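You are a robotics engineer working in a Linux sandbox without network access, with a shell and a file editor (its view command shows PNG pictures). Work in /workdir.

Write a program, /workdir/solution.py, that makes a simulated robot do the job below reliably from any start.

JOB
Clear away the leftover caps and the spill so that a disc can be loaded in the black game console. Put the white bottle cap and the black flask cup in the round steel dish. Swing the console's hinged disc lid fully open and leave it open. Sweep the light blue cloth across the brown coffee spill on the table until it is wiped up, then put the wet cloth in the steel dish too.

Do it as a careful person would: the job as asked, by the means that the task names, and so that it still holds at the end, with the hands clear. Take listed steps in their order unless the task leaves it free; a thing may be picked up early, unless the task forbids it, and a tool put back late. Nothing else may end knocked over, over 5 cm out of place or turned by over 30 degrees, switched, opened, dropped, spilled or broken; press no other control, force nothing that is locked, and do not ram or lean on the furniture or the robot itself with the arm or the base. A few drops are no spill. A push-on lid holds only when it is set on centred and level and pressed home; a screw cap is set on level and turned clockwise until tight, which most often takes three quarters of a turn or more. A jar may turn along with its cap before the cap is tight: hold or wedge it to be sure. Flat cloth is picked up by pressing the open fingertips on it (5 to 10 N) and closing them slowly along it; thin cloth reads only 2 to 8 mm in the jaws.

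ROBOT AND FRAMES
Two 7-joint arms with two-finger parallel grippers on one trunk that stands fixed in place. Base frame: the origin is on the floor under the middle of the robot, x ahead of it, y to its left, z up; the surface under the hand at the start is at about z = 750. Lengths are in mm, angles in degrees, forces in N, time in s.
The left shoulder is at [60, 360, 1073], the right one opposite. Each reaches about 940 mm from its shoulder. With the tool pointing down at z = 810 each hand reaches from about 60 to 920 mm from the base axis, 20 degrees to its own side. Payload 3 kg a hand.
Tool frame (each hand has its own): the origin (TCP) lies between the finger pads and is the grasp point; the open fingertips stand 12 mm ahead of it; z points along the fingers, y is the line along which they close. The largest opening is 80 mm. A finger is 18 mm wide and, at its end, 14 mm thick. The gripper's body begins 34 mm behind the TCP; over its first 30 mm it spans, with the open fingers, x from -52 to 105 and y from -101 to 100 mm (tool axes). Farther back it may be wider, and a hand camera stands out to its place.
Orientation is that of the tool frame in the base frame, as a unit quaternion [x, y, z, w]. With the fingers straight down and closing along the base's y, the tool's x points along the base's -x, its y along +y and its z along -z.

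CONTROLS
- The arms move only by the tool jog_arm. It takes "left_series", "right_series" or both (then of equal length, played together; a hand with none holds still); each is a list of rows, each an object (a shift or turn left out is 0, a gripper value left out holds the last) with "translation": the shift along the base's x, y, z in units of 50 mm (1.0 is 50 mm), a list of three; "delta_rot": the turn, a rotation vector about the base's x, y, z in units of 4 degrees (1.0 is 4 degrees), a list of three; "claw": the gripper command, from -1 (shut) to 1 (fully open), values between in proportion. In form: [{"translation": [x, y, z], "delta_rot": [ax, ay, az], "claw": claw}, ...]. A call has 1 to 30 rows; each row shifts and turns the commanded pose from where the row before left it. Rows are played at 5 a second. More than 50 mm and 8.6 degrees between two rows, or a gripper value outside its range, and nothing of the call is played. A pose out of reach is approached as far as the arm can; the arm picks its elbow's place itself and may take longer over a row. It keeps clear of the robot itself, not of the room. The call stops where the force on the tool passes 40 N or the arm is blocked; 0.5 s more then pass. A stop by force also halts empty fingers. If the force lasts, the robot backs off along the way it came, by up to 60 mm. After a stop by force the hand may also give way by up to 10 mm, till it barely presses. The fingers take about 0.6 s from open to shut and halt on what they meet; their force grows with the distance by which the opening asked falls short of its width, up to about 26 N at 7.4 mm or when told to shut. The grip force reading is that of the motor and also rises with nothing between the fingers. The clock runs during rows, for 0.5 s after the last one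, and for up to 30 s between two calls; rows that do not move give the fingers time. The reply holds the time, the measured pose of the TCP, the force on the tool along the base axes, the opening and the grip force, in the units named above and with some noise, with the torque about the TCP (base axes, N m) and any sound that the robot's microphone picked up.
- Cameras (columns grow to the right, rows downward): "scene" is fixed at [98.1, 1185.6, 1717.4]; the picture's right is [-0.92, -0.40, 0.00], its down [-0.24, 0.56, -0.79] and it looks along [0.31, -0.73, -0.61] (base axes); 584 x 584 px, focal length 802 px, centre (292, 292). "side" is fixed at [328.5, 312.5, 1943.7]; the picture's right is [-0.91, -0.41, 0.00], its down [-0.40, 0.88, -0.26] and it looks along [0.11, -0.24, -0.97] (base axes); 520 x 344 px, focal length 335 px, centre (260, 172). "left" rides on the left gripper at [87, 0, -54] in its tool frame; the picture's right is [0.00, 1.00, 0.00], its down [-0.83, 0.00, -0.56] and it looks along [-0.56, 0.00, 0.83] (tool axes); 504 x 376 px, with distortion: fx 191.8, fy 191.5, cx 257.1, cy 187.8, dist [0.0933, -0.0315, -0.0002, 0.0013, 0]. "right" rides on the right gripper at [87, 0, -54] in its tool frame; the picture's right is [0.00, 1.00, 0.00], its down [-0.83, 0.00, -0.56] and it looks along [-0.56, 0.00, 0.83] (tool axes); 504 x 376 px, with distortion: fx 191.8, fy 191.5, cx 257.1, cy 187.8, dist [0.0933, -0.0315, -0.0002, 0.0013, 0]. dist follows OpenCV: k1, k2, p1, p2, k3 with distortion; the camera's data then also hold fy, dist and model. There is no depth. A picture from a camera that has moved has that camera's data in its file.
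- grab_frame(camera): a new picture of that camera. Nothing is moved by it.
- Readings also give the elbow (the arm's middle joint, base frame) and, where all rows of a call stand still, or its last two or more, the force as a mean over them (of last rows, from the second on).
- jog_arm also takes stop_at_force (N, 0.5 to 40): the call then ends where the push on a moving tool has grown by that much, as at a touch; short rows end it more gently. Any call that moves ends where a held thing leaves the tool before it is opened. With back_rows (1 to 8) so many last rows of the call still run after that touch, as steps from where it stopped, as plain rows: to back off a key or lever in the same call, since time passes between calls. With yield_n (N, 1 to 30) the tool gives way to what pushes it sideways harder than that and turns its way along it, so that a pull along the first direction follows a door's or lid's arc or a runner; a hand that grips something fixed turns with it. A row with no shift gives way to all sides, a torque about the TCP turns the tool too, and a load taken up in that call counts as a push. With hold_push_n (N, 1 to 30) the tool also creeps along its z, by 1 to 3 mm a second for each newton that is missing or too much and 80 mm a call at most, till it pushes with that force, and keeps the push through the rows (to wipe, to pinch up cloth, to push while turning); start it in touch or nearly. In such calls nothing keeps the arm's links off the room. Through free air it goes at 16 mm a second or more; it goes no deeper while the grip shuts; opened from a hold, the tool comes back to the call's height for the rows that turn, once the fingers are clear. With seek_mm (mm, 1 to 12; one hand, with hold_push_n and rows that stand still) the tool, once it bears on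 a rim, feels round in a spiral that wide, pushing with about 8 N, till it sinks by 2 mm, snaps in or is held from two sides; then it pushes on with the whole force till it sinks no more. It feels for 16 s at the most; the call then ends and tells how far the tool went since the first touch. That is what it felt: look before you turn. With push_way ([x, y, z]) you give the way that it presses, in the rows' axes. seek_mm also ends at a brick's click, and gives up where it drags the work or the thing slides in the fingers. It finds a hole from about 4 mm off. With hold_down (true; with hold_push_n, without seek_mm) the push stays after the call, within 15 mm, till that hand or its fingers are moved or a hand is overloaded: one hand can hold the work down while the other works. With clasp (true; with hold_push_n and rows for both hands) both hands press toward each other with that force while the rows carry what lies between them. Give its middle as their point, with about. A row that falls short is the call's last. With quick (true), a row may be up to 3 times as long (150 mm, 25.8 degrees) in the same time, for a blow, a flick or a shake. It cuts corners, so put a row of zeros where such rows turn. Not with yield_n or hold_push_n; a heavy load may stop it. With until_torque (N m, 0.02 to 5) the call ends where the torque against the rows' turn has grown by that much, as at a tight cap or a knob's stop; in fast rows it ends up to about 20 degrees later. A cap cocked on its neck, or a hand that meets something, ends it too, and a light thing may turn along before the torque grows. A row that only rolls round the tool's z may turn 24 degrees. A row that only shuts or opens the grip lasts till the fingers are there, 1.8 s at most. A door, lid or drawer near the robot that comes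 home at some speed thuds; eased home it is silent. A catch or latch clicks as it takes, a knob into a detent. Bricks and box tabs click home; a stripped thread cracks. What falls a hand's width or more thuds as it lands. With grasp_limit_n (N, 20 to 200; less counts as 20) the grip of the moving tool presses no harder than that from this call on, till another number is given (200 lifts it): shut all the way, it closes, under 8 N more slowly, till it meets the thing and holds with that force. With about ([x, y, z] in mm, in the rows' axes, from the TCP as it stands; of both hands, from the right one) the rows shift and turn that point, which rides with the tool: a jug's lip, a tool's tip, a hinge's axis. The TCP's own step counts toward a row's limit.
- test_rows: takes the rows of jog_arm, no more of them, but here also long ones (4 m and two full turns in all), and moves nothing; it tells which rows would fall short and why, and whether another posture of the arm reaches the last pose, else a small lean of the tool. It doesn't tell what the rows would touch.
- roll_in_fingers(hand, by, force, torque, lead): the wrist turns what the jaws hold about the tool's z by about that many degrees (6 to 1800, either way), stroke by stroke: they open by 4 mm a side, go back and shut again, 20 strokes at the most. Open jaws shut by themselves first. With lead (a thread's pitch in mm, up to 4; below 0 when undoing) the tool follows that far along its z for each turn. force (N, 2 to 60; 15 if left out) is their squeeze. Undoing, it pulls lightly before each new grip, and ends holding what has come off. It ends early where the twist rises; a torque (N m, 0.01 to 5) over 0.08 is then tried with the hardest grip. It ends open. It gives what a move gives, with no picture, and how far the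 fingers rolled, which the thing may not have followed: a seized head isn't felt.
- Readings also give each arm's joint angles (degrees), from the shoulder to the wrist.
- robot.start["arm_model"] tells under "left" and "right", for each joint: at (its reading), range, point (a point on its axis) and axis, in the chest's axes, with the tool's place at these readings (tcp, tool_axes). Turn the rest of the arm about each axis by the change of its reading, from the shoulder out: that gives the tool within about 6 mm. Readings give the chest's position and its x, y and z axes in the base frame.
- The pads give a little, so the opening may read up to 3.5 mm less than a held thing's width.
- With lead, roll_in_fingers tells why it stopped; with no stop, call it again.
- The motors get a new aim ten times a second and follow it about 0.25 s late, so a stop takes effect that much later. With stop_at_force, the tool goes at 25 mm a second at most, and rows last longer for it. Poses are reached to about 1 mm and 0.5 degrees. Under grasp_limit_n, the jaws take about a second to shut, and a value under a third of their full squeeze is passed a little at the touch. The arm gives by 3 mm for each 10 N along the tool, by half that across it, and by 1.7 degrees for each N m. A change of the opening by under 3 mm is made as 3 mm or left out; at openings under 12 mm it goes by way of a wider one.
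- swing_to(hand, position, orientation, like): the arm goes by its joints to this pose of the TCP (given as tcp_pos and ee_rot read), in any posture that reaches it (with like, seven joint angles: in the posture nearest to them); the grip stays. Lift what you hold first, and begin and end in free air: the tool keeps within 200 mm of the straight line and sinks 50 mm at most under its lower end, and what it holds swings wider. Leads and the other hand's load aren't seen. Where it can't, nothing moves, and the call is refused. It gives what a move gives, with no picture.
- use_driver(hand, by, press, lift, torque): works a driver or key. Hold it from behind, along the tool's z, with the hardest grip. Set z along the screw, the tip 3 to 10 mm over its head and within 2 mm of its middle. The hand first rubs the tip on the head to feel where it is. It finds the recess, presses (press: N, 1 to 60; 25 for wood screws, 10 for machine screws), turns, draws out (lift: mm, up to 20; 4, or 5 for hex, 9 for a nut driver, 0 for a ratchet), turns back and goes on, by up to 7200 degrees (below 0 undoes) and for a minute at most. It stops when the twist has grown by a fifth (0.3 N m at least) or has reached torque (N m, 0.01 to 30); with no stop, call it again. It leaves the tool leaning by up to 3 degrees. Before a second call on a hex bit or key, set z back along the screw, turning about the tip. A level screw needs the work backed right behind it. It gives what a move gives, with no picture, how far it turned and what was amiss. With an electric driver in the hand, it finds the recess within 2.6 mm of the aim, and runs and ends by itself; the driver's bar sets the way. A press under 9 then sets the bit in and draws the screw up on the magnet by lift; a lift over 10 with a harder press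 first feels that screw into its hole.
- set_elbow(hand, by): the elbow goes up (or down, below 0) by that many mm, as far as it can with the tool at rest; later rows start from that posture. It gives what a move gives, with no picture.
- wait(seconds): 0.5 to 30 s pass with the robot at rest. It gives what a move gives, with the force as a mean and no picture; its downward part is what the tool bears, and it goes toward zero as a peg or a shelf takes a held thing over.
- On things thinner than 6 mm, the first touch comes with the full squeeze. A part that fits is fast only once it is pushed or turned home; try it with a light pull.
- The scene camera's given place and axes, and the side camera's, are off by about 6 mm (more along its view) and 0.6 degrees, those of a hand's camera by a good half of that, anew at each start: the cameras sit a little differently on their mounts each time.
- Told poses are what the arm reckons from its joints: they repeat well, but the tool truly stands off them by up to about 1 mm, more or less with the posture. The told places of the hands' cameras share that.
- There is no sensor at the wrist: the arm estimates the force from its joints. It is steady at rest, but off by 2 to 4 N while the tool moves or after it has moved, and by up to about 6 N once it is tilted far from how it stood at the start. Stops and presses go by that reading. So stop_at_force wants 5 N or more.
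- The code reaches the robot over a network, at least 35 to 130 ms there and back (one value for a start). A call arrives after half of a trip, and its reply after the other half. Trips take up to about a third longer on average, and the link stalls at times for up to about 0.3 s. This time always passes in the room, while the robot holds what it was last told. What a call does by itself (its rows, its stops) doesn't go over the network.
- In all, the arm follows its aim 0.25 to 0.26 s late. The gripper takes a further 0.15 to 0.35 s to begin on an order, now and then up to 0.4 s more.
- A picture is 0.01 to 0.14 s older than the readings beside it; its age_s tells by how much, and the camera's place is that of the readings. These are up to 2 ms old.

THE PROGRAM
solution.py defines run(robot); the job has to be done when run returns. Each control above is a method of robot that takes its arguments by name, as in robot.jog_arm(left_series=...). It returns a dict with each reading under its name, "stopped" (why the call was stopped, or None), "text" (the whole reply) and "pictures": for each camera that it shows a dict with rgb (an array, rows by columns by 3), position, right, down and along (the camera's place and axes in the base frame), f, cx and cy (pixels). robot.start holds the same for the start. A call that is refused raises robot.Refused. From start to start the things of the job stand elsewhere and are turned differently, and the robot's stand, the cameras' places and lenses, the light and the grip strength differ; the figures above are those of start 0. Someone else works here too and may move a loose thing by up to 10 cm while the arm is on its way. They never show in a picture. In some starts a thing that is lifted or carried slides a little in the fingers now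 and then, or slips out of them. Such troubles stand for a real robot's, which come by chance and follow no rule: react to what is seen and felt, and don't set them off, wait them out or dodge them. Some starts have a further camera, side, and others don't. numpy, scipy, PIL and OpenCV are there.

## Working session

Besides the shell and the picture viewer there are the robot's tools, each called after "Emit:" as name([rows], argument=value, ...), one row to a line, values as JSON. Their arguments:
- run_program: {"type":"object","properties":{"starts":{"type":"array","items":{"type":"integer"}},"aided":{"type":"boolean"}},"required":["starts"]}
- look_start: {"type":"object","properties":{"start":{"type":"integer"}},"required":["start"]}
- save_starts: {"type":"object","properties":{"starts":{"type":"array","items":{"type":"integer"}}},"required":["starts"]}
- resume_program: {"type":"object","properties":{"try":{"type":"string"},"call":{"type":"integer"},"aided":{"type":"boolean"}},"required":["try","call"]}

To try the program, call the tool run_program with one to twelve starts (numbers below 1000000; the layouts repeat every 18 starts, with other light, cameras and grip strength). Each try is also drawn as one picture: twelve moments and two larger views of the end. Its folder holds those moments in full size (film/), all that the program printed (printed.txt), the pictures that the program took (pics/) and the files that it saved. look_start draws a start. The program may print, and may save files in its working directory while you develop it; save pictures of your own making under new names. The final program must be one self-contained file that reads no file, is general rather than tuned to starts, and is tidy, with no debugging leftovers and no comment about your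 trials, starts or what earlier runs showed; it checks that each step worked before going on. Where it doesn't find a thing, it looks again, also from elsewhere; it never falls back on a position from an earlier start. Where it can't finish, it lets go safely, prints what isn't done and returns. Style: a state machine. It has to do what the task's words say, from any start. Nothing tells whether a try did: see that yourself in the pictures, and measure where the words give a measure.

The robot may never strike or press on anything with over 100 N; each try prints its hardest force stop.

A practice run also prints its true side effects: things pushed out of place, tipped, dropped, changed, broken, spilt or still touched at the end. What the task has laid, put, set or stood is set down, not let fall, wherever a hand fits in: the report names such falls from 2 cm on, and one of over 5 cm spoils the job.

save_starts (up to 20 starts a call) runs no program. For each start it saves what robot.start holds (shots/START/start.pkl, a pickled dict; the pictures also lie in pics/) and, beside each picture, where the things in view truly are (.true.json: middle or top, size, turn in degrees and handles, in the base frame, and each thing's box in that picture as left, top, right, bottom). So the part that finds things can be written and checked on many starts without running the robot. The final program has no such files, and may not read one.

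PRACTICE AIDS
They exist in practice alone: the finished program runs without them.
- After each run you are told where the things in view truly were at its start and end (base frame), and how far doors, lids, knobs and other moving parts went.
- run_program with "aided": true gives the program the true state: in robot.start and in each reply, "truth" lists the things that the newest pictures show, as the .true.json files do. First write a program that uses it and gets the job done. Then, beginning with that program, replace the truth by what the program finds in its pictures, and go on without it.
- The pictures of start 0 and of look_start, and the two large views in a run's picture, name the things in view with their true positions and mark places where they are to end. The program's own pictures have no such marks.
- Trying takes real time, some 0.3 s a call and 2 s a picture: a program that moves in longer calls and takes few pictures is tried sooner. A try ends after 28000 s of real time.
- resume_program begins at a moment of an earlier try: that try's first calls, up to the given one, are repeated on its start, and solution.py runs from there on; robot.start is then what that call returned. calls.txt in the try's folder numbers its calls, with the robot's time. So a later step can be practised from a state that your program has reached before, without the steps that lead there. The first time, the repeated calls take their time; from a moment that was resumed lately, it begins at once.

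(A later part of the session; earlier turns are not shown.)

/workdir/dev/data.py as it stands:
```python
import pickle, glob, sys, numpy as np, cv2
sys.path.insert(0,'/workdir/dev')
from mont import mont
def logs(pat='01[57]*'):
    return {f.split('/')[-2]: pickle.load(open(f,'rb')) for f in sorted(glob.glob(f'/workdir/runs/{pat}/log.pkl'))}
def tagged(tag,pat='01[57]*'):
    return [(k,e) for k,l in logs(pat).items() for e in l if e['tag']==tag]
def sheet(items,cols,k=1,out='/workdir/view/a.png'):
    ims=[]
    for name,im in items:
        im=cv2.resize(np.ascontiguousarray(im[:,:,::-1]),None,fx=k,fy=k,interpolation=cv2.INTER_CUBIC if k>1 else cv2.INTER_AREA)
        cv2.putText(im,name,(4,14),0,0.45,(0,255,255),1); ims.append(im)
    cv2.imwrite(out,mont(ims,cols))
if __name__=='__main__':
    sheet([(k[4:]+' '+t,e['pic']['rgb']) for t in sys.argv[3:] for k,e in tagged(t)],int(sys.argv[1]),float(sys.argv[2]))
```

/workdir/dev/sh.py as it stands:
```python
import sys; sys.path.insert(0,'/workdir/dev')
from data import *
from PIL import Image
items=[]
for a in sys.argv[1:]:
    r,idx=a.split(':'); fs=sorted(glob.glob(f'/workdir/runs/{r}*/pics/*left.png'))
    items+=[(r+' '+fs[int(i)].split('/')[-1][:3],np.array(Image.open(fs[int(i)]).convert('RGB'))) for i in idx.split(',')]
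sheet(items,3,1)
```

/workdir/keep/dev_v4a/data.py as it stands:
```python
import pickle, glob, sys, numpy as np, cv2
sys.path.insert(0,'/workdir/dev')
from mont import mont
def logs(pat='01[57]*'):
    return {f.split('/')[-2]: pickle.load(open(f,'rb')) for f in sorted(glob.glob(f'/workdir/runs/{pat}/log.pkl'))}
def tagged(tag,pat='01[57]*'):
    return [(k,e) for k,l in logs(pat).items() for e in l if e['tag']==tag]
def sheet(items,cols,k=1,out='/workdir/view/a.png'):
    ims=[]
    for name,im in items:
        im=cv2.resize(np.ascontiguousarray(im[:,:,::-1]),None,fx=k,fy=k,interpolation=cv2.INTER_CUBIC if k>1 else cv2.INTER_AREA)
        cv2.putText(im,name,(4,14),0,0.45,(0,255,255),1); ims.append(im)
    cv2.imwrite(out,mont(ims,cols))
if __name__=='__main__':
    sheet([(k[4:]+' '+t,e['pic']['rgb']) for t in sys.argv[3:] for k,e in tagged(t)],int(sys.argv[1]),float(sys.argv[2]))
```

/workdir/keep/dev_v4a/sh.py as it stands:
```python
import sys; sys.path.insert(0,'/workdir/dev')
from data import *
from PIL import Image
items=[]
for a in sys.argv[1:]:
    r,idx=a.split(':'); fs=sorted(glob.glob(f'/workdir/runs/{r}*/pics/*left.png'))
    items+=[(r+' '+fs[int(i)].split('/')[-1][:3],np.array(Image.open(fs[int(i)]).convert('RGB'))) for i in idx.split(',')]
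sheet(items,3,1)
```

Emit:
run_program(starts=[154,155,156,157,158,159,160,161,162,163,166,170])

```text
start 154: the program ran to its end; ended at 260 s after 121 calls; force stops 0; side effects: none; picture: runs/081_start154/film.png
truly, at the start (base frame, mm): bottle cap middle [800.0, 120.0, 819.0], turned -90.0 degrees; steel parts dish middle [390.0, -88.0, 771.0], turned 173.0 degrees; flask cup middle [870.0, 170.0, 844.0], turned -90.0 degrees; disc lid middle [846.0, 153.0, 809.0], turned to -0.0 degrees (shut 0.0, open 100.0); microfibre cloth middle [400.0, 378.0, 753.0], its own corners [[304.0, 461.0, 754.0], [316.0, 283.0, 753.0], [495.0, 295.0, 755.0], [484.0, 474.0, 753.0]], 100% lying open; alcohol bottle middle [730.0, -191.0, 846.0], turned 140.0 degrees; console power button middle [772.0, 16.0, 807.0], slid to -0.0 (shut 0.0, open 2.0); console power plug middle [707.0, 2.0, 779.0], turned -90.0 degrees; hook pick middle [595.0, -105.0, 758.0], turned 1.0 degrees; console power cord middle [742.0, -54.0, 763.0]; cotton bud middle [570.0, -58.0, 752.0], turned 17.0 degrees; small glass dish middle [625.0, -195.0, 767.0], turned -90.0 degrees; wooden toothpick middle [565.0, -152.0, 751.0], turned 13.0 degrees; power strip switch middle [822.0, -125.0, 783.0], turned to 12.0 degrees (shut -12.0, open 12.0); torch button middle [545.0, 70.0, 770.0], slid to -0.0 (shut 0.0, open 2.0)
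truly, at the end (base frame, mm): bottle cap middle [432.0, -69.0, 773.0], turned -93.0 degrees; steel parts dish middle [388.0, -84.0, 771.0], turned 175.0 degrees; flask cup middle [373.0, -63.0, 797.0], turned -133.0 degrees; disc lid middle [940.0, 153.0, 890.0], turned to 100.0 degrees (shut 0.0, open 100.0); microfibre cloth middle [394.0, -113.0, 791.0], its own corners [[417.0, -79.0, 776.0], [329.0, -156.0, 815.0], [447.0, -93.0, 768.0], [463.0, -69.0, 790.0]], 27% lying open; flowered mug middle [609.0, -670.0, 802.0], turned -131.0 degrees; torch button middle [545.0, 70.0, 770.0], slid to -0.0 (shut 0.0, open 2.0); pocket torch middle [545.0, 85.0, 760.0], turned -90.0 degrees; console video plug middle [615.0, 197.0, 755.0], turned -140.0 degrees
truly, parts that move: disc lid turns from 0 (shut) to 100 (open) degrees: -0 at the start, -0 to 100 on the way, 100 at the end; console power button slides from 0 (shut) to 2 (open) mm: -0 at the start, -0 to -0 on the way, -0 at the end; power strip switch turns from -12 (shut) to 12 (open) degrees: 12 at the start, 12 to 12 on the way, 12 at the end; torch button slides from 0 (shut) to 2 (open) mm: -0 at the start, -0 to -0 on the way, -0 at the end; monitor power button slides from 0 (shut) to 2 (open) mm: -0 at the start, -0 to -0 on the way, -0 at the end; disc spindle turns from 0 (shut) to 360 (open) degrees: 0 at the start, 0 to 0 on the way, 0 at the end; right thumb stick turns from 0 (shut) to 20 (open) degrees: 0 at the start, 0 to 0 on the way, 0 at the end; number four button slides from 0 (shut) to 2 (open) mm: -0 at the start, -0 to -0 on the way, -0 at the end
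fold_cloth: the cloth is not in the fingers
All done.

start 155: the program ran to its end; ended at 206 s after 100 calls; force stops 0; side effects: none; picture: runs/081_start155/film.png
truly, at the start (base frame, mm): bottle cap middle [750.0, 170.0, 819.0], turned -90.0 degrees; steel parts dish middle [357.0, -99.0, 771.0], turned -140.0 degrees; flask cup middle [820.0, 220.0, 844.0], turned -90.0 degrees; disc lid middle [796.0, 203.0, 809.0], turned to -0.0 degrees (shut 0.0, open 100.0); microfibre cloth middle [350.0, 428.0, 753.0], its own corners [[254.0, 511.0, 754.0], [266.0, 333.0, 753.0], [445.0, 345.0, 755.0], [434.0, 524.0, 753.0]], 100% lying open; hook pick middle [545.0, -55.0, 758.0], turned 1.0 degrees; alcohol bottle middle [685.0, -172.0, 846.0], turned -102.0 degrees; cotton bud middle [520.0, -8.0, 752.0], turned 17.0 degrees; wooden toothpick middle [515.0, -102.0, 751.0], turned 13.0 degrees; small glass dish middle [575.0, -145.0, 767.0], turned -90.0 degrees; torch button middle [495.0, 120.0, 770.0], slid to -0.0 (shut 0.0, open 2.0); console power plug middle [657.0, 52.0, 779.0], turned -90.0 degrees; pocket torch middle [495.0, 135.0, 760.0], turned -90.0 degrees; console power button middle [722.0, 66.0, 807.0], slid to -0.0 (shut 0.0, open 2.0); console power cord middle [692.0, -4.0, 763.0]
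truly, at the end (base frame, mm): bottle cap middle [397.0, -78.0, 773.0], turned -93.0 degrees; steel parts dish middle [356.0, -87.0, 771.0], turned -133.0 degrees; flask cup middle [337.0, -71.0, 797.0], turned -133.0 degrees; disc lid middle [890.0, 203.0, 890.0], turned to 100.0 degrees (shut 0.0, open 100.0); microfibre cloth middle [364.0, -105.0, 809.0], its own corners [[380.0, -50.0, 808.0], [379.0, -134.0, 767.0], [389.0, -96.0, 771.0], [439.0, -85.0, 799.0]], 22% lying open; flowered mug middle [559.0, -620.0, 802.0], turned -132.0 degrees; torch button middle [495.0, 120.0, 770.0], slid to -0.0 (shut 0.0, open 2.0); pocket torch middle [495.0, 135.0, 760.0], turned -90.0 degrees; console video plug middle [565.0, 247.0, 755.0], turned -140.0 degrees
truly, parts that move: disc lid turns from 0 (shut) to 100 (open) degrees: -0 at the start, -0 to 100 on the way, 100 at the end; torch button slides from 0 (shut) to 2 (open) mm: -0 at the start, -0 to -0 on the way, -0 at the end; console power button slides from 0 (shut) to 2 (open) mm: -0 at the start, -0 to -0 on the way, -0 at the end; power strip switch turns from -12 (shut) to 12 (open) degrees: 12 at the start, 12 to 12 on the way, 12 at the end; monitor power button slides from 0 (shut) to 2 (open) mm: -0 at the start, -0 to -0 on the way, -0 at the end; monitor screen turns from -3 (shut) to 12 (open) degrees: -0 at the start, -0 to -0 on the way, -0 at the end; disc spindle turns from 0 (shut) to 360 (open) degrees: -0 at the start, -0 to -0 on the way, -0 at the end; number three button slides from 0 (shut) to 2 (open) mm: -0 at the start, -0 to -0 on the way, -0 at the end
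All done.

start 156: the program ran to its end; ended at 204 s after 100 calls; force stops 0; side effects: none; picture: runs/081_start156/film.png
truly, at the start (base frame, mm): bottle cap middle [750.0, 170.0, 819.0], turned -90.0 degrees; steel parts dish middle [305.0, -27.0, 771.0], turned -156.0 degrees; flask cup middle [820.0, 220.0, 844.0], turned -90.0 degrees; disc lid middle [796.0, 203.0, 809.0], turned to -0.0 degrees (shut 0.0, open 100.0); microfibre cloth middle [350.0, 428.0, 753.0], its own corners [[254.0, 511.0, 754.0], [266.0, 333.0, 753.0], [445.0, 345.0, 755.0], [434.0, 524.0, 753.0]], 100% lying open; alcohol bottle middle [589.0, -279.0, 846.0], turned 42.0 degrees; hook pick middle [545.0, -55.0, 758.0], turned 1.0 degrees; console video plug middle [565.0, 247.0, 755.0], turned -140.0 degrees; wooden toothpick middle [515.0, -102.0, 751.0], turned 13.0 degrees; small glass dish middle [575.0, -145.0, 767.0], turned -90.0 degrees; video lead middle [662.0, 401.0, 754.0]; cotton bud middle [520.0, -8.0, 752.0], turned 17.0 degrees
truly, at the end (base frame, mm): bottle cap middle [344.0, -8.0, 773.0], turned -100.0 degrees; steel parts dish middle [300.0, -17.0, 771.0], turned -154.0 degrees; flask cup middle [285.0, 2.0, 797.0], turned -134.0 degrees; disc lid middle [890.0, 203.0, 890.0], turned to 100.0 degrees (shut 0.0, open 100.0); microfibre cloth middle [329.0, -29.0, 798.0], its own corners [[317.0, -38.0, 766.0], [288.0, -10.0, 833.0], [288.0, -82.0, 787.0], [352.0, -91.0, 793.0]], 27% lying open; flowered mug middle [559.0, -620.0, 802.0], turned -132.0 degrees; torch button middle [495.0, 120.0, 770.0], slid to -0.0 (shut 0.0, open 2.0); pocket torch middle [495.0, 135.0, 760.0], turned -90.0 degrees; console video plug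 middle [565.0, 247.0, 755.0], turned -140.0 degrees; alcohol bottle middle [589.0, -279.0, 846.0], turned 42.0 degrees; cotton bud middle [520.0, -8.0, 752.0], turned 17.0 degrees
truly, parts that move: disc lid turns from 0 (shut) to 100 (open) degrees: -0 at the start, -0 to 100 on the way, 100 at the end; console power button slides from 0 (shut) to 2 (open) mm: -0 at the start, -0 to -0 on the way, -0 at the end; torch button slides from 0 (shut) to 2 (open) mm: -0 at the start, -0 to -0 on the way, -0 at the end; power strip switch turns from -12 (shut) to 12 (open) degrees: 12 at the start, 12 to 12 on the way, 12 at the end; monitor power button slides from 0 (shut) to 2 (open) mm: -0 at the start, -0 to -0 on the way, -0 at the end; monitor screen turns from -3 (shut) to 12 (open) degrees: -0 at the start, -0 to -0 on the way, -0 at the end; disc spindle turns from 0 (shut) to 360 (open) degrees: 0 at the start, 0 to 0 on the way, 0 at the end; right thumb stick turns from 0 (shut) to 20 (open) degrees: 0 at the start, 0 to 0 on the way, 0 at the end
All done.

start 157: the program ran to its end; ended at 236 s after 114 calls; force stops 0; side effects: none; picture: runs/081_start157/film.png
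truly, at the start (base frame, mm): bottle cap middle [750.0, 120.0, 819.0], turned -90.0 degrees; steel parts dish middle [298.0, -150.0, 771.0], turned -36.0 degrees; flask cup middle [820.0, 170.0, 844.0], turned -90.0 degrees; disc lid middle [796.0, 153.0, 809.0], turned to -0.0 degrees (shut 0.0, open 100.0); microfibre cloth middle [350.0, 378.0, 753.0], its own corners [[254.0, 461.0, 754.0], [266.0, 283.0, 753.0], [445.0, 295.0, 755.0], [434.0, 474.0, 753.0]], 100% lying open; right thumb stick middle [557.0, 591.0, 791.0], turned to 0.0 degrees (shut 0.0, open 20.0); right stick dome middle [557.0, 591.0, 778.0], turned to 0.0 degrees (shut 0.0, open 20.0); number four button middle [532.0, 606.0, 779.0], slid to -0.0 (shut 0.0, open 2.0); video lead middle [662.0, 351.0, 754.0]; console video plug middle [565.0, 197.0, 755.0], turned -140.0 degrees; alcohol bottle middle [587.0, -309.0, 846.0], turned 147.0 degrees; number three button middle [532.0, 625.0, 779.0], slid to -0.0 (shut 0.0, open 2.0); small usb plug middle [626.0, 548.0, 754.0], turned 175.0 degrees; link button middle [556.0, 635.0, 779.0], slid to -0.0 (shut 0.0, open 2.0); number two button middle [532.0, 644.0, 779.0], slid to -0.0 (shut 0.0, open 2.0); hook pick middle [545.0, -105.0, 758.0], turned 1.0 degrees
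truly, at the end (base frame, mm): bottle cap middle [343.0, -141.0, 773.0], turned -107.0 degrees; steel parts dish middle [297.0, -144.0, 771.0], turned -33.0 degrees; flask cup middle [291.0, -120.0, 797.0], turned -136.0 degrees; disc lid middle [890.0, 153.0, 890.0], turned to 100.0 degrees (shut 0.0, open 100.0); microfibre cloth middle [293.0, -183.0, 787.0], its own corners [[327.0, -146.0, 769.0], [226.0, -188.0, 776.0], [315.0, -166.0, 766.0], [349.0, -174.0, 768.0]], 23% lying open; flowered mug middle [559.0, -670.0, 802.0], turned -132.0 degrees; torch button middle [495.0, 70.0, 770.0], slid to -0.0 (shut 0.0, open 2.0); console video plug middle [565.0, 197.0, 755.0], turned -140.0 degrees; pocket torch middle [495.0, 85.0, 760.0], turned -90.0 degrees; alcohol bottle middle [587.0, -309.0, 846.0], turned 147.0 degrees
truly, parts that move: disc lid turns from 0 (shut) to 100 (open) degrees: -0 at the start, -0 to 100 on the way, 100 at the end; right thumb stick turns from 0 (shut) to 20 (open) degrees: 0 at the start, 0 to 0 on the way, 0 at the end; right stick dome turns from 0 (shut) to 20 (open) degrees: 0 at the start, 0 to 0 on the way, 0 at the end; number four button slides from 0 (shut) to 2 (open) mm: -0 at the start, -0 to -0 on the way, -0 at the end; number three button slides from 0 (shut) to 2 (open) mm: -0 at the start, -0 to -0 on the way, -0 at the end; link button slides from 0 (shut) to 2 (open) mm: -0 at the start, -0 to -0 on the way, -0 at the end; number two button slides from 0 (shut) to 2 (open) mm: -0 at the start, -0 to -0 on the way, -0 at the end; torch button slides from 0 (shut) to 2 (open) mm: -0 at the start, -0 to -0 on the way, -0 at the end
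All done.

start 158: the program ran to its end; ended at 251 s after 126 calls; force stops 0; side effects: none; picture: runs/081_start158/film.png
truly, at the start (base frame, mm): bottle cap middle [750.0, 170.0, 819.0], turned -90.0 degrees; steel parts dish middle [308.0, 16.0, 771.0], turned -79.0 degrees; flask cup middle [820.0, 220.0, 844.0], turned -90.0 degrees; disc lid middle [796.0, 203.0, 809.0], turned to -0.0 degrees (shut 0.0, open 100.0); microfibre cloth middle [350.0, 428.0, 753.0], its own corners [[254.0, 511.0, 754.0], [266.0, 333.0, 753.0], [445.0, 345.0, 755.0], [434.0, 524.0, 753.0]], 100% lying open; hook pick middle [545.0, -55.0, 758.0], turned 1.0 degrees; torch button middle [495.0, 120.0, 770.0], slid to -0.0 (shut 0.0, open 2.0); cotton bud middle [520.0, -8.0, 752.0], turned 17.0 degrees; pocket torch middle [495.0, 135.0, 760.0], turned -90.0 degrees; wooden toothpick middle [515.0, -102.0, 751.0], turned 13.0 degrees; console power plug middle [657.0, 52.0, 779.0], turned -90.0 degrees; small glass dish middle [575.0, -145.0, 767.0], turned -90.0 degrees; console power button middle [722.0, 66.0, 807.0], slid to -0.0 (shut 0.0, open 2.0); right thumb stick middle [557.0, 641.0, 791.0], turned to 0.0 degrees (shut 0.0, open 20.0); right stick dome middle [557.0, 641.0, 778.0], turned to -0.0 degrees (shut 0.0, open 20.0); number four button middle [532.0, 656.0, 779.0], slid to -0.0 (shut 0.0, open 2.0)
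truly, at the end (base frame, mm): bottle cap middle [342.0, 28.0, 773.0], turned -92.0 degrees; steel parts dish middle [304.0, 17.0, 771.0], turned -83.0 degrees; flask cup middle [292.0, 39.0, 797.0], turned -135.0 degrees; disc lid middle [890.0, 203.0, 890.0], turned to 100.0 degrees (shut 0.0, open 100.0); microfibre cloth middle [314.0, -21.0, 786.0], its own corners [[327.0, 17.0, 774.0], [267.0, -73.0, 763.0], [314.0, -1.0, 766.0], [389.0, 37.0, 810.0]], 28% lying open; flowered mug middle [559.0, -620.0, 802.0], turned -131.0 degrees; torch button middle [495.0, 120.0, 770.0], slid to -0.0 (shut 0.0, open 2.0); pocket torch middle [495.0, 135.0, 760.0], turned -90.0 degrees; alcohol bottle middle [592.0, -353.0, 846.0], turned -153.0 degrees; console video plug middle [565.0, 247.0, 755.0], turned -140.0 degrees; cotton bud middle [520.0, -8.0, 752.0], turned 17.0 degrees
truly, parts that move: disc lid turns from 0 (shut) to 100 (open) degrees: -0 at the start, -0 to 100 on the way, 100 at the end; torch button slides from 0 (shut) to 2 (open) mm: -0 at the start, -0 to -0 on the way, -0 at the end; console power button slides from 0 (shut) to 2 (open) mm: -0 at the start, -0 to -0 on the way, -0 at the end; right thumb stick turns from 0 (shut) to 20 (open) degrees: 0 at the start, 0 to 0 on the way, 0 at the end; right stick dome turns from 0 (shut) to 20 (open) degrees: -0 at the start, -0 to -0 on the way, -0 at the end; number four button slides from 0 (shut) to 2 (open) mm: -0 at the start, -0 to -0 on the way, -0 at the end; number three button slides from 0 (shut) to 2 (open) mm: -0 at the start, -0 to -0 on the way, -0 at the end; power strip switch turns from -12 (shut) to 12 (open) degrees: 12 at the start, 12 to 12 on the way, 12 at the end
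fold_cloth: the cloth is not in the fingers
All done.

start 159: the program ran to its end; ended at 210 s after 106 calls; force stops 0; side effects: none; picture: runs/081_start159/film.png
truly, at the start (base frame, mm): bottle cap middle [800.0, 220.0, 819.0], turned -90.0 degrees; steel parts dish middle [377.0, 82.0, 771.0], turned -101.0 degrees; flask cup middle [870.0, 270.0, 844.0], turned -90.0 degrees; disc lid middle [846.0, 253.0, 809.0], turned to -0.0 degrees (shut 0.0, open 100.0); microfibre cloth middle [400.0, 478.0, 753.0], its own corners [[304.0, 561.0, 754.0], [316.0, 383.0, 753.0], [495.0, 395.0, 755.0], [484.0, 574.0, 753.0]], 100% lying open; alcohol bottle middle [555.0, -211.0, 846.0], turned 0.0 degrees
truly, at the end (base frame, mm): bottle cap middle [388.0, 129.0, 773.0], turned -49.0 degrees; steel parts dish middle [375.0, 84.0, 771.0], turned -99.0 degrees; flask cup middle [351.0, 94.0, 797.0], turned -124.0 degrees; disc lid middle [940.0, 253.0, 890.0], turned to 100.0 degrees (shut 0.0, open 100.0); microfibre cloth middle [391.0, 61.0, 788.0], its own corners [[407.0, 127.0, 785.0], [392.0, 63.0, 767.0], [427.0, 82.0, 767.0], [454.0, 79.0, 799.0]], 22% lying open; flowered mug middle [609.0, -570.0, 802.0], turned -132.0 degrees; torch button middle [545.0, 170.0, 770.0], slid to -0.0 (shut 0.0, open 2.0); pocket torch middle [545.0, 185.0, 760.0], turned -90.0 degrees; console video plug middle [615.0, 297.0, 755.0], turned -140.0 degrees; cotton bud middle [570.0, 42.0, 752.0], turned 17.0 degrees
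truly, parts that move: disc lid turns from 0 (shut) to 100 (open) degrees: -0 at the start, -0 to 100 on the way, 100 at the end; console power button slides from 0 (shut) to 2 (open) mm: -0 at the start, -0 to -0 on the way, -0 at the end; torch button slides from 0 (shut) to 2 (open) mm: -0 at the start, -0 to -0 on the way, -0 at the end; power strip switch turns from -12 (shut) to 12 (open) degrees: 12 at the start, 12 to 12 on the way, 12 at the end; monitor power button slides from 0 (shut) to 2 (open) mm: -0 at the start, -0 to -0 on the way, -0 at the end; disc spindle turns from 0 (shut) to 360 (open) degrees: 0 at the start, 0 to 0 on the way, 0 at the end; right thumb stick turns from 0 (shut) to 20 (open) degrees: 0 at the start, 0 to 0 on the way, 0 at the end; number four button slides from 0 (shut) to 2 (open) mm: -0 at the start, -0 to -0 on the way, -0 at the end
All done.

start 160: the program ran to its end; ended at 224 s after 101 calls; force stops 0; side effects: none; picture: runs/081_start160/film.png
truly, at the start (base frame, mm): bottle cap middle [750.0, 170.0, 819.0], turned -90.0 degrees; steel parts dish middle [375.0, -205.0, 771.0], turned 0.0 degrees; flask cup middle [820.0, 220.0, 844.0], turned -90.0 degrees; disc lid middle [796.0, 203.0, 809.0], turned to -0.0 degrees (shut 0.0, open 100.0); microfibre cloth middle [350.0, 428.0, 753.0], its own corners [[254.0, 511.0, 754.0], [266.0, 333.0, 753.0], [445.0, 345.0, 755.0], [434.0, 524.0, 753.0]], 100% lying open; video lead middle [662.0, 401.0, 754.0]; monitor screen middle [890.0, 570.0, 988.0], turned to -0.0 degrees (shut -3.0, open 12.0); console video plug middle [565.0, 247.0, 755.0], turned -140.0 degrees; right thumb stick middle [557.0, 641.0, 791.0], turned to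 0.0 degrees (shut 0.0, open 20.0); right stick dome middle [557.0, 641.0, 778.0], turned to -0.0 degrees (shut 0.0, open 20.0); small usb plug middle [626.0, 598.0, 754.0], turned 175.0 degrees; number four button middle [532.0, 656.0, 779.0], slid to -0.0 (shut 0.0, open 2.0); alcohol bottle middle [675.0, -145.0, 846.0], turned -63.0 degrees; number three button middle [532.0, 675.0, 779.0], slid to -0.0 (shut 0.0, open 2.0); link button middle [556.0, 685.0, 779.0], slid to -0.0 (shut 0.0, open 2.0); monitor power button middle [836.0, 500.0, 781.0], slid to -0.0 (shut 0.0, open 2.0)
truly, at the end (base frame, mm): bottle cap middle [420.0, -194.0, 773.0], turned -106.0 degrees; steel parts dish middle [374.0, -202.0, 771.0], turned 1.0 degrees; flask cup middle [360.0, -183.0, 797.0], turned -141.0 degrees; disc lid middle [890.0, 203.0, 890.0], turned to 100.0 degrees (shut 0.0, open 100.0); microfibre cloth middle [389.0, -229.0, 798.0], its own corners [[429.0, -212.0, 780.0], [344.0, -219.0, 778.0], [413.0, -249.0, 769.0], [450.0, -219.0, 798.0]], 24% lying open; flowered mug middle [559.0, -620.0, 802.0], turned -132.0 degrees; pocket torch middle [495.0, 135.0, 760.0], turned -90.0 degrees; console video plug middle [565.0, 247.0, 755.0], turned -140.0 degrees
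truly, parts that move: disc lid turns from 0 (shut) to 100 (open) degrees: -0 at the start, -0 to 100 on the way, 100 at the end; monitor screen turns from -3 (shut) to 12 (open) degrees: -0 at the start, -0 to -0 on the way, -0 at the end; right thumb stick turns from 0 (shut) to 20 (open) degrees: 0 at the start, 0 to 0 on the way, 0 at the end; right stick dome turns from 0 (shut) to 20 (open) degrees: -0 at the start, -0 to -0 on the way, -0 at the end; number four button slides from 0 (shut) to 2 (open) mm: -0 at the start, -0 to -0 on the way, -0 at the end; number three button slides from 0 (shut) to 2 (open) mm: -0 at the start, -0 to -0 on the way, -0 at the end; link button slides from 0 (shut) to 2 (open) mm: -0 at the start, -0 to -0 on the way, -0 at the end; monitor power button slides from 0 (shut) to 2 (open) mm: -0 at the start, -0 to -0 on the way, -0 at the end
put_cap: stopped in row 4 (left hand): the held thing left the tool; the commanded pose is now the measured one
All done.

start 161: the program ran to its end; ended at 244 s after 127 calls; force stops 0; side effects: none; picture: runs/081_start161/film.png
truly, at the start (base frame, mm): bottle cap middle [750.0, 170.0, 819.0], turned -90.0 degrees; steel parts dish middle [371.0, -71.0, 771.0], turned -76.0 degrees; flask cup middle [820.0, 220.0, 844.0], turned -90.0 degrees; disc lid middle [796.0, 203.0, 809.0], turned to -0.0 degrees (shut 0.0, open 100.0); microfibre cloth middle [350.0, 428.0, 753.0], its own corners [[254.0, 511.0, 754.0], [266.0, 333.0, 753.0], [445.0, 345.0, 755.0], [434.0, 524.0, 753.0]], 100% lying open; alcohol bottle middle [569.0, -257.0, 846.0], turned -133.0 degrees; right thumb stick middle [557.0, 641.0, 791.0], turned to 0.0 degrees (shut 0.0,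 open 20.0); hook pick middle [545.0, -55.0, 758.0], turned 1.0 degrees; wooden toothpick middle [515.0, -102.0, 751.0], turned 13.0 degrees; video lead middle [662.0, 401.0, 754.0]; right stick dome middle [557.0, 641.0, 778.0], turned to -0.0 degrees (shut 0.0, open 20.0); small glass dish middle [575.0, -145.0, 767.0], turned -90.0 degrees; console video plug middle [565.0, 247.0, 755.0], turned -140.0 degrees; number four button middle [532.0, 656.0, 779.0], slid to -0.0 (shut 0.0, open 2.0); cotton bud middle [520.0, -8.0, 752.0], turned 17.0 degrees; number three button middle [532.0, 675.0, 779.0], slid to -0.0 (shut 0.0, open 2.0)
truly, at the end (base frame, mm): bottle cap middle [396.0, -52.0, 779.0], turned 52.0 degrees; steel parts dish middle [364.0, -64.0, 771.0], turned -73.0 degrees; flask cup middle [347.0, -46.0, 797.0], turned -135.0 degrees; disc lid middle [889.0, 203.0, 890.0], turned to 100.0 degrees (shut 0.0, open 100.0); microfibre cloth middle [385.0, -90.0, 791.0], its own corners [[435.0, -50.0, 800.0], [347.0, -84.0, 769.0], [422.0, -72.0, 767.0], [438.0, -127.0, 806.0]], 21% lying open; flowered mug middle [559.0, -620.0, 802.0], turned -132.0 degrees; torch button middle [495.0, 120.0, 770.0], slid to -0.0 (shut 0.0, open 2.0); pocket torch middle [495.0, 135.0, 760.0], turned -90.0 degrees; console video plug middle [565.0, 247.0, 755.0], turned -140.0 degrees; alcohol bottle middle [569.0, -257.0, 846.0], turned -133.0 degrees
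truly, parts that move: disc lid turns from 0 (shut) to 100 (open) degrees: -0 at the start, -0 to 100 on the way, 100 at the end; right thumb stick turns from 0 (shut) to 20 (open) degrees: 0 at the start, 0 to 0 on the way, 0 at the end; right stick dome turns from 0 (shut) to 20 (open) degrees: -0 at the start, -0 to -0 on the way, -0 at the end; number four button slides from 0 (shut) to 2 (open) mm: -0 at the start, -0 to -0 on the way, -0 at the end; number three button slides from 0 (shut) to 2 (open) mm: -0 at the start, -0 to -0 on the way, -0 at the end; link button slides from 0 (shut) to 2 (open) mm: -0 at the start, -0 to -0 on the way, -0 at the end; number two button slides from 0 (shut) to 2 (open) mm: -0 at the start, -0 to -0 on the way, -0 at the end; torch button slides from 0 (shut) to 2 (open) mm: -0 at the start, -0 to -0 on the way, -0 at the end
put_cap: stopped in row 8 (left hand): the held thing left the tool; the commanded pose is now the measured one
All done.

start 162: the program ran to its end; ended at 223 s after 101 calls; force stops 0; side effects: none; picture: runs/081_start162/film.png
truly, at the start (base frame, mm): bottle cap middle [750.0, 220.0, 819.0], turned -90.0 degrees; steel parts dish middle [298.0, -114.0, 771.0], turned -105.0 degrees; flask cup middle [820.0, 270.0, 844.0], turned -90.0 degrees; disc lid middle [796.0, 253.0, 809.0], turned to -0.0 degrees (shut 0.0, open 100.0); microfibre cloth middle [350.0, 478.0, 753.0], its own corners [[254.0, 561.0, 754.0], [266.0, 383.0, 753.0], [445.0, 395.0, 755.0], [434.0, 574.0, 753.0]], 100% lying open; console video plug middle [565.0, 297.0, 755.0], turned -140.0 degrees; right thumb stick middle [557.0, 691.0, 791.0], turned to 0.0 degrees (shut 0.0, open 20.0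); video lead middle [662.0, 452.0, 754.0]; right stick dome middle [557.0, 691.0, 778.0], turned to 0.0 degrees (shut 0.0, open 20.0); number four button middle [532.0, 706.0, 779.0], slid to -0.0 (shut 0.0, open 2.0); number three button middle [532.0, 725.0, 779.0], slid to -0.0 (shut 0.0, open 2.0); pocket torch middle [495.0, 185.0, 760.0], turned -90.0 degrees; torch button middle [495.0, 170.0, 770.0], slid to -0.0 (shut 0.0, open 2.0)
truly, at the end (base frame, mm): bottle cap middle [343.0, -100.0, 773.0], turned -100.0 degrees; steel parts dish middle [298.0, -111.0, 771.0], turned -105.0 degrees; flask cup middle [287.0, -89.0, 797.0], turned -141.0 degrees; disc lid middle [890.0, 253.0, 890.0], turned to 100.0 degrees (shut 0.0, open 100.0); microfibre cloth middle [330.0, -126.0, 794.0], its own corners [[312.0, -148.0, 766.0], [309.0, -84.0, 834.0], [272.0, -170.0, 783.0], [354.0, -167.0, 810.0]], 24% lying open; flowered mug middle [559.0, -570.0, 802.0], turned -131.0 degrees; torch button middle [495.0, 170.0, 770.0], slid to -0.0 (shut 0.0, open 2.0); pocket torch middle [495.0, 185.0, 760.0], turned -90.0 degrees; console video plug middle [565.0, 297.0, 755.0], turned -140.0 degrees; cotton bud middle [520.0, 42.0, 752.0], turned 17.0 degrees; console power plug middle [657.0, 102.0, 779.0], turned -90.0 degrees; hook pick middle [545.0, -5.0, 758.0], turned 1.0 degrees; console power button middle [722.0, 116.0, 807.0], slid to -0.0 (shut 0.0, open 2.0)
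truly, parts that move: disc lid turns from 0 (shut) to 100 (open) degrees: -0 at the start, -0 to 100 on the way, 100 at the end; right thumb stick turns from 0 (shut) to 20 (open) degrees: 0 at the start, 0 to 0 on the way, 0 at the end; right stick dome turns from 0 (shut) to 20 (open) degrees: 0 at the start, 0 to 0 on the way, 0 at the end; number four button slides from 0 (shut) to 2 (open) mm: -0 at the start, -0 to -0 on the way, -0 at the end; number three button slides from 0 (shut) to 2 (open) mm: -0 at the start, -0 to -0 on the way, -0 at the end; torch button slides from 0 (shut) to 2 (open) mm: -0 at the start, -0 to -0 on the way, -0 at the end; console power button slides from 0 (shut) to 2 (open) mm: -0 at the start, -0 to -0 on the way, -0 at the end; power strip switch turns from -12 (shut) to 12 (open) degrees: 12 at the start, 12 to 12 on the way, 12 at the end
All done.

start 163: the program ran to its end; ended at 195 s after 100 calls; force stops 0; side effects: none; picture: runs/081_start163/film.png
truly, at the start (base frame, mm): bottle cap middle [750.0, 220.0, 819.0], turned -90.0 degrees; steel parts dish middle [313.0, -23.0, 771.0], turned -128.0 degrees; flask cup middle [820.0, 270.0, 844.0], turned -90.0 degrees; disc lid middle [796.0, 253.0, 809.0], turned to -0.0 degrees (shut 0.0, open 100.0); microfibre cloth middle [350.0, 478.0, 753.0], its own corners [[254.0, 561.0, 754.0], [266.0, 383.0, 753.0], [445.0, 395.0, 755.0], [434.0, 574.0, 753.0]], 100% lying open; alcohol bottle middle [500.0, -190.0, 846.0], turned 60.0 degrees; hook pick middle [545.0, -5.0, 758.0], turned 1.0 degrees; wooden toothpick middle [515.0, -52.0, 751.0], turned 13.0 degrees; cotton bud middle [520.0, 42.0, 752.0], turned 17.0 degrees; small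 glass dish middle [575.0, -95.0, 767.0], turned -90.0 degrees; console power plug middle [657.0, 102.0, 779.0], turned -90.0 degrees
truly, at the end (base frame, mm): bottle cap middle [357.0, -11.0, 773.0], turned -102.0 degrees; steel parts dish middle [312.0, -22.0, 771.0], turned -129.0 degrees; flask cup middle [295.0, -4.0, 797.0], turned -143.0 degrees; disc lid middle [890.0, 253.0, 890.0], turned to 100.0 degrees (shut 0.0, open 100.0); microfibre cloth middle [318.0, -48.0, 803.0], its own corners [[378.0, 8.0, 798.0], [304.0, -29.0, 843.0], [348.0, -43.0, 767.0], [391.0, -21.0, 795.0]], 27% lying open; flowered mug middle [559.0, -570.0, 802.0], turned -131.0 degrees; torch button middle [495.0, 170.0, 770.0], slid to -0.0 (shut 0.0, open 2.0); pocket torch middle [495.0, 185.0, 760.0], turned -90.0 degrees; console video plug middle [565.0, 297.0, 755.0], turned -140.0 degrees; cotton bud middle [520.0, 42.0, 752.0], turned 17.0 degrees; console power plug middle [657.0, 102.0, 779.0], turned -90.0 degrees; hook pick middle [545.0, -5.0, 758.0], turned 1.0 degrees; console power button middle [722.0, 116.0, 807.0], slid to -0.0 (shut 0.0, open 2.0)
truly, parts that move: disc lid turns from 0 (shut) to 100 (open) degrees: -0 at the start, -0 to 100 on the way, 100 at the end; console power button slides from 0 (shut) to 2 (open) mm: -0 at the start, -0 to -0 on the way, -0 at the end; torch button slides from 0 (shut) to 2 (open) mm: -0 at the start, -0 to -0 on the way, -0 at the end; power strip switch turns from -12 (shut) to 12 (open) degrees: 12 at the start, 12 to 12 on the way, 12 at the end; monitor power button slides from 0 (shut) to 2 (open) mm: -0 at the start, -0 to -0 on the way, -0 at the end; disc spindle turns from 0 (shut) to 360 (open)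 degrees: -0 at the start, -0 to -0 on the way, -0 at the end; right thumb stick turns from 0 (shut) to 20 (open) degrees: 0 at the start, 0 to 0 on the way, 0 at the end; number four button slides from 0 (shut) to 2 (open) mm: -0 at the start, -0 to -0 on the way, -0 at the end
All done.

start 166: the program ran to its end; ended at 206 s after 117 calls; force stops 0; side effects: none; picture: runs/081_start166/film.png
truly, at the start (base frame, mm): bottle cap middle [750.0, 120.0, 819.0], turned -90.0 degrees; steel parts dish middle [290.0, -217.0, 771.0], turned 156.0 degrees; flask cup middle [820.0, 170.0, 844.0], turned -90.0 degrees; disc lid middle [796.0, 153.0, 809.0], turned to -0.0 degrees (shut 0.0, open 100.0); microfibre cloth middle [350.0, 378.0, 753.0], its own corners [[254.0, 461.0, 754.0], [266.0, 283.0, 753.0], [445.0, 295.0, 755.0], [434.0, 474.0, 753.0]], 100% lying open; hook pick middle [545.0, -105.0, 758.0], turned 1.0 degrees; cotton bud middle [520.0, -58.0, 752.0], turned 17.0 degrees; torch button middle [495.0, 70.0, 770.0], slid to -0.0 (shut 0.0, open 2.0); alcohol bottle middle [582.0, -292.0, 846.0], turned -156.0 degrees; wooden toothpick middle [515.0, -152.0, 751.0], turned 13.0 degrees; pocket torch middle [495.0, 85.0, 760.0], turned -90.0 degrees; console power plug middle [657.0, 2.0, 779.0], turned -90.0 degrees; small glass dish middle [575.0, -195.0, 767.0], turned -90.0 degrees; console power button middle [722.0, 16.0, 807.0], slid to -0.0 (shut 0.0, open 2.0); console power cord middle [692.0, -54.0, 763.0]
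truly, at the end (base frame, mm): 
truly, parts that move: disc lid turns from 0 (shut) to 100 (open) degrees: -0 at the start, -0 to -0 on the way, -0 at the end; torch button slides from 0 (shut) to 2 (open) mm: -0 at the start, -0 to -0 on the way, -0 at the end; console power button slides from 0 (shut) to 2 (open) mm: -0 at the start, -0 to -0 on the way, -0 at the end; power strip switch turns from -12 (shut) to 12 (open) degrees: 12 at the start, 12 to 12 on the way, 12 at the end
put_cap: stopped in row 9 (left hand): the held thing left the tool; the commanded pose is now the measured one
take_cap: the fingers met something above the cap
take_cap: the fingers met something above the cap
take_cap: the fingers met something above the cap
take_cap: the fingers met something above the cap
take_cap: the fingers met something above the cap
take_cap: the fingers met something above the cap
take_cap: the fingers met something above the cap
take_cap: the fingers met something above the cap
take_cap: the fingers met something above the cap
Not done: put the bottle cap in the dish; put the flask cup in the dish; open the disc lid; wipe up the spill; put the cloth in the dish

start 170: the program ran to its end; ended at 220 s after 106 calls; force stops 0; side effects: none; picture: runs/081_start170/film.png
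truly, at the start (base frame, mm): bottle cap middle [750.0, 170.0, 819.0], turned -90.0 degrees; steel parts dish middle [357.0, -162.0, 771.0], turned -171.0 degrees; flask cup middle [820.0, 220.0, 844.0], turned -90.0 degrees; disc lid middle [796.0, 203.0, 809.0], turned to -0.0 degrees (shut 0.0, open 100.0); microfibre cloth middle [350.0, 428.0, 753.0], its own corners [[254.0, 511.0, 754.0], [266.0, 333.0, 753.0], [445.0, 345.0, 755.0], [434.0, 524.0, 753.0]], 100% lying open; alcohol bottle middle [527.0, -238.0, 846.0], turned -38.0 degrees; hook pick middle [545.0, -55.0, 758.0], turned 1.0 degrees; small glass dish middle [575.0, -145.0, 767.0], turned -90.0 degrees; wooden toothpick middle [515.0, -102.0, 751.0], turned 13.0 degrees; cotton bud middle [520.0, -8.0, 752.0], turned 17.0 degrees; console power plug middle [657.0, 52.0, 779.0], turned -90.0 degrees; console power button middle [722.0, 66.0, 807.0], slid to -0.0 (shut 0.0, open 2.0); console power cord middle [692.0, -4.0, 763.0]; torch button middle [495.0, 120.0, 770.0], slid to -0.0 (shut 0.0, open 2.0); console video plug middle [565.0, 247.0, 755.0], turned -140.0 degrees; power strip switch middle [772.0, -75.0, 783.0], turned to 12.0 degrees (shut -12.0, open 12.0)
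truly, at the end (base frame, mm): bottle cap middle [400.0, -137.0, 773.0], turned -94.0 degrees; steel parts dish middle [358.0, -157.0, 771.0], turned -171.0 degrees; flask cup middle [342.0, -137.0, 797.0], turned -145.0 degrees; disc lid middle [890.0, 203.0, 890.0], turned to 100.0 degrees (shut 0.0, open 100.0); microfibre cloth middle [383.0, -181.0, 789.0], its own corners [[389.0, -165.0, 766.0], [349.0, -199.0, 790.0], [407.0, -187.0, 768.0], [401.0, -155.0, 841.0]], 22% lying open; flowered mug middle [559.0, -620.0, 802.0], turned -131.0 degrees; torch button middle [495.0, 120.0, 770.0], slid to -0.0 (shut 0.0, open 2.0); pocket torch middle [495.0, 135.0, 760.0], turned -90.0 degrees; console video plug middle [565.0, 247.0, 755.0], turned -140.0 degrees; alcohol bottle middle [527.0, -238.0, 846.0], turned -38.0 degrees
truly, parts that move: disc lid turns from 0 (shut) to 100 (open) degrees: -0 at the start, -0 to 100 on the way, 100 at the end; console power button slides from 0 (shut) to 2 (open) mm: -0 at the start, -0 to -0 on the way, -0 at the end; torch button slides from 0 (shut) to 2 (open) mm: -0 at the start, -0 to -0 on the way, -0 at the end; power strip switch turns from -12 (shut) to 12 (open) degrees: 12 at the start, 12 to 12 on the way, 12 at the end; blue case lid turns from 0 (shut) to 178 (open) degrees: -0 at the start, -0 to -0 on the way, -0 at the end; monitor power button slides from 0 (shut) to 2 (open) mm: -0 at the start, -0 to -0 on the way, -0 at the end; disc spindle turns from 0 (shut) to 360 (open) degrees: -0 at the start, -0 to -0 on the way, -0 at the end; right thumb stick turns from 0 (shut) to 20 (open) degrees: 0 at the start, 0 to 0 on the way, 0 at the end
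All done.
```

```bash
cd /workdir && ls runs/081_start166/pics | grep left.png | tr '\n' ' '; echo; sed -n 15,50p runs/081_start166/calls.txt | tr '\n' ';'; python3 dev/sh.py 081_start166:6,7,8,9,10,11,13,15,-1
```

```text
000_left.png 004_left.png 006_left.png 009_left.png 011_left.png 014_left.png 017_left.png 030_left.png 032_left.png 036_left.png 043_left.png 046_left.png 054_left.png 057_left.png 065_left.png 069_left.png 071_left.png 075_left.png 082_left.png 085_left.png 093_left.png 096_left.png 104_left.png 107_left.png 110_left.png 113_left.png 121_left.png 124_left.png 131_left.png 134_left.png 
15 22.3 s jog_arm;16 24.2 s jog_arm;17 25.9 s jog_arm;18 26.9 s jog_arm;19 29.2 s jog_arm;20 30.1 s jog_arm;21 31.3 s jog_arm;22 36.1 s jog_arm;23 37.9 s jog_arm;24 38.0 s grab_frame;25 39.7 s jog_arm;26 39.8 s grab_frame;27 40.3 s test_rows;28 42.0 s jog_arm;29 42.1 s grab_frame;30 44.5 s jog_arm;31 45.7 s jog_arm;32 46.9 s jog_arm;33 54.3 s jog_arm;34 55.9 s jog_arm;35 56.0 s grab_frame;36 56.6 s test_rows;37 58.9 s jog_arm;38 59.0 s grab_frame;39 61.0 s jog_arm;40 62.0 s jog_arm;41 63.4 s jog_arm;42 69.9 s jog_arm;43 72.1 s jog_arm;44 72.2 s grab_frame;45 72.8 s test_rows;46 74.4 s jog_arm;47 74.5 s grab_frame;48 77.0 s jog_arm;49 78.1 s jog_arm;50 79.3 s jog_arm;
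```

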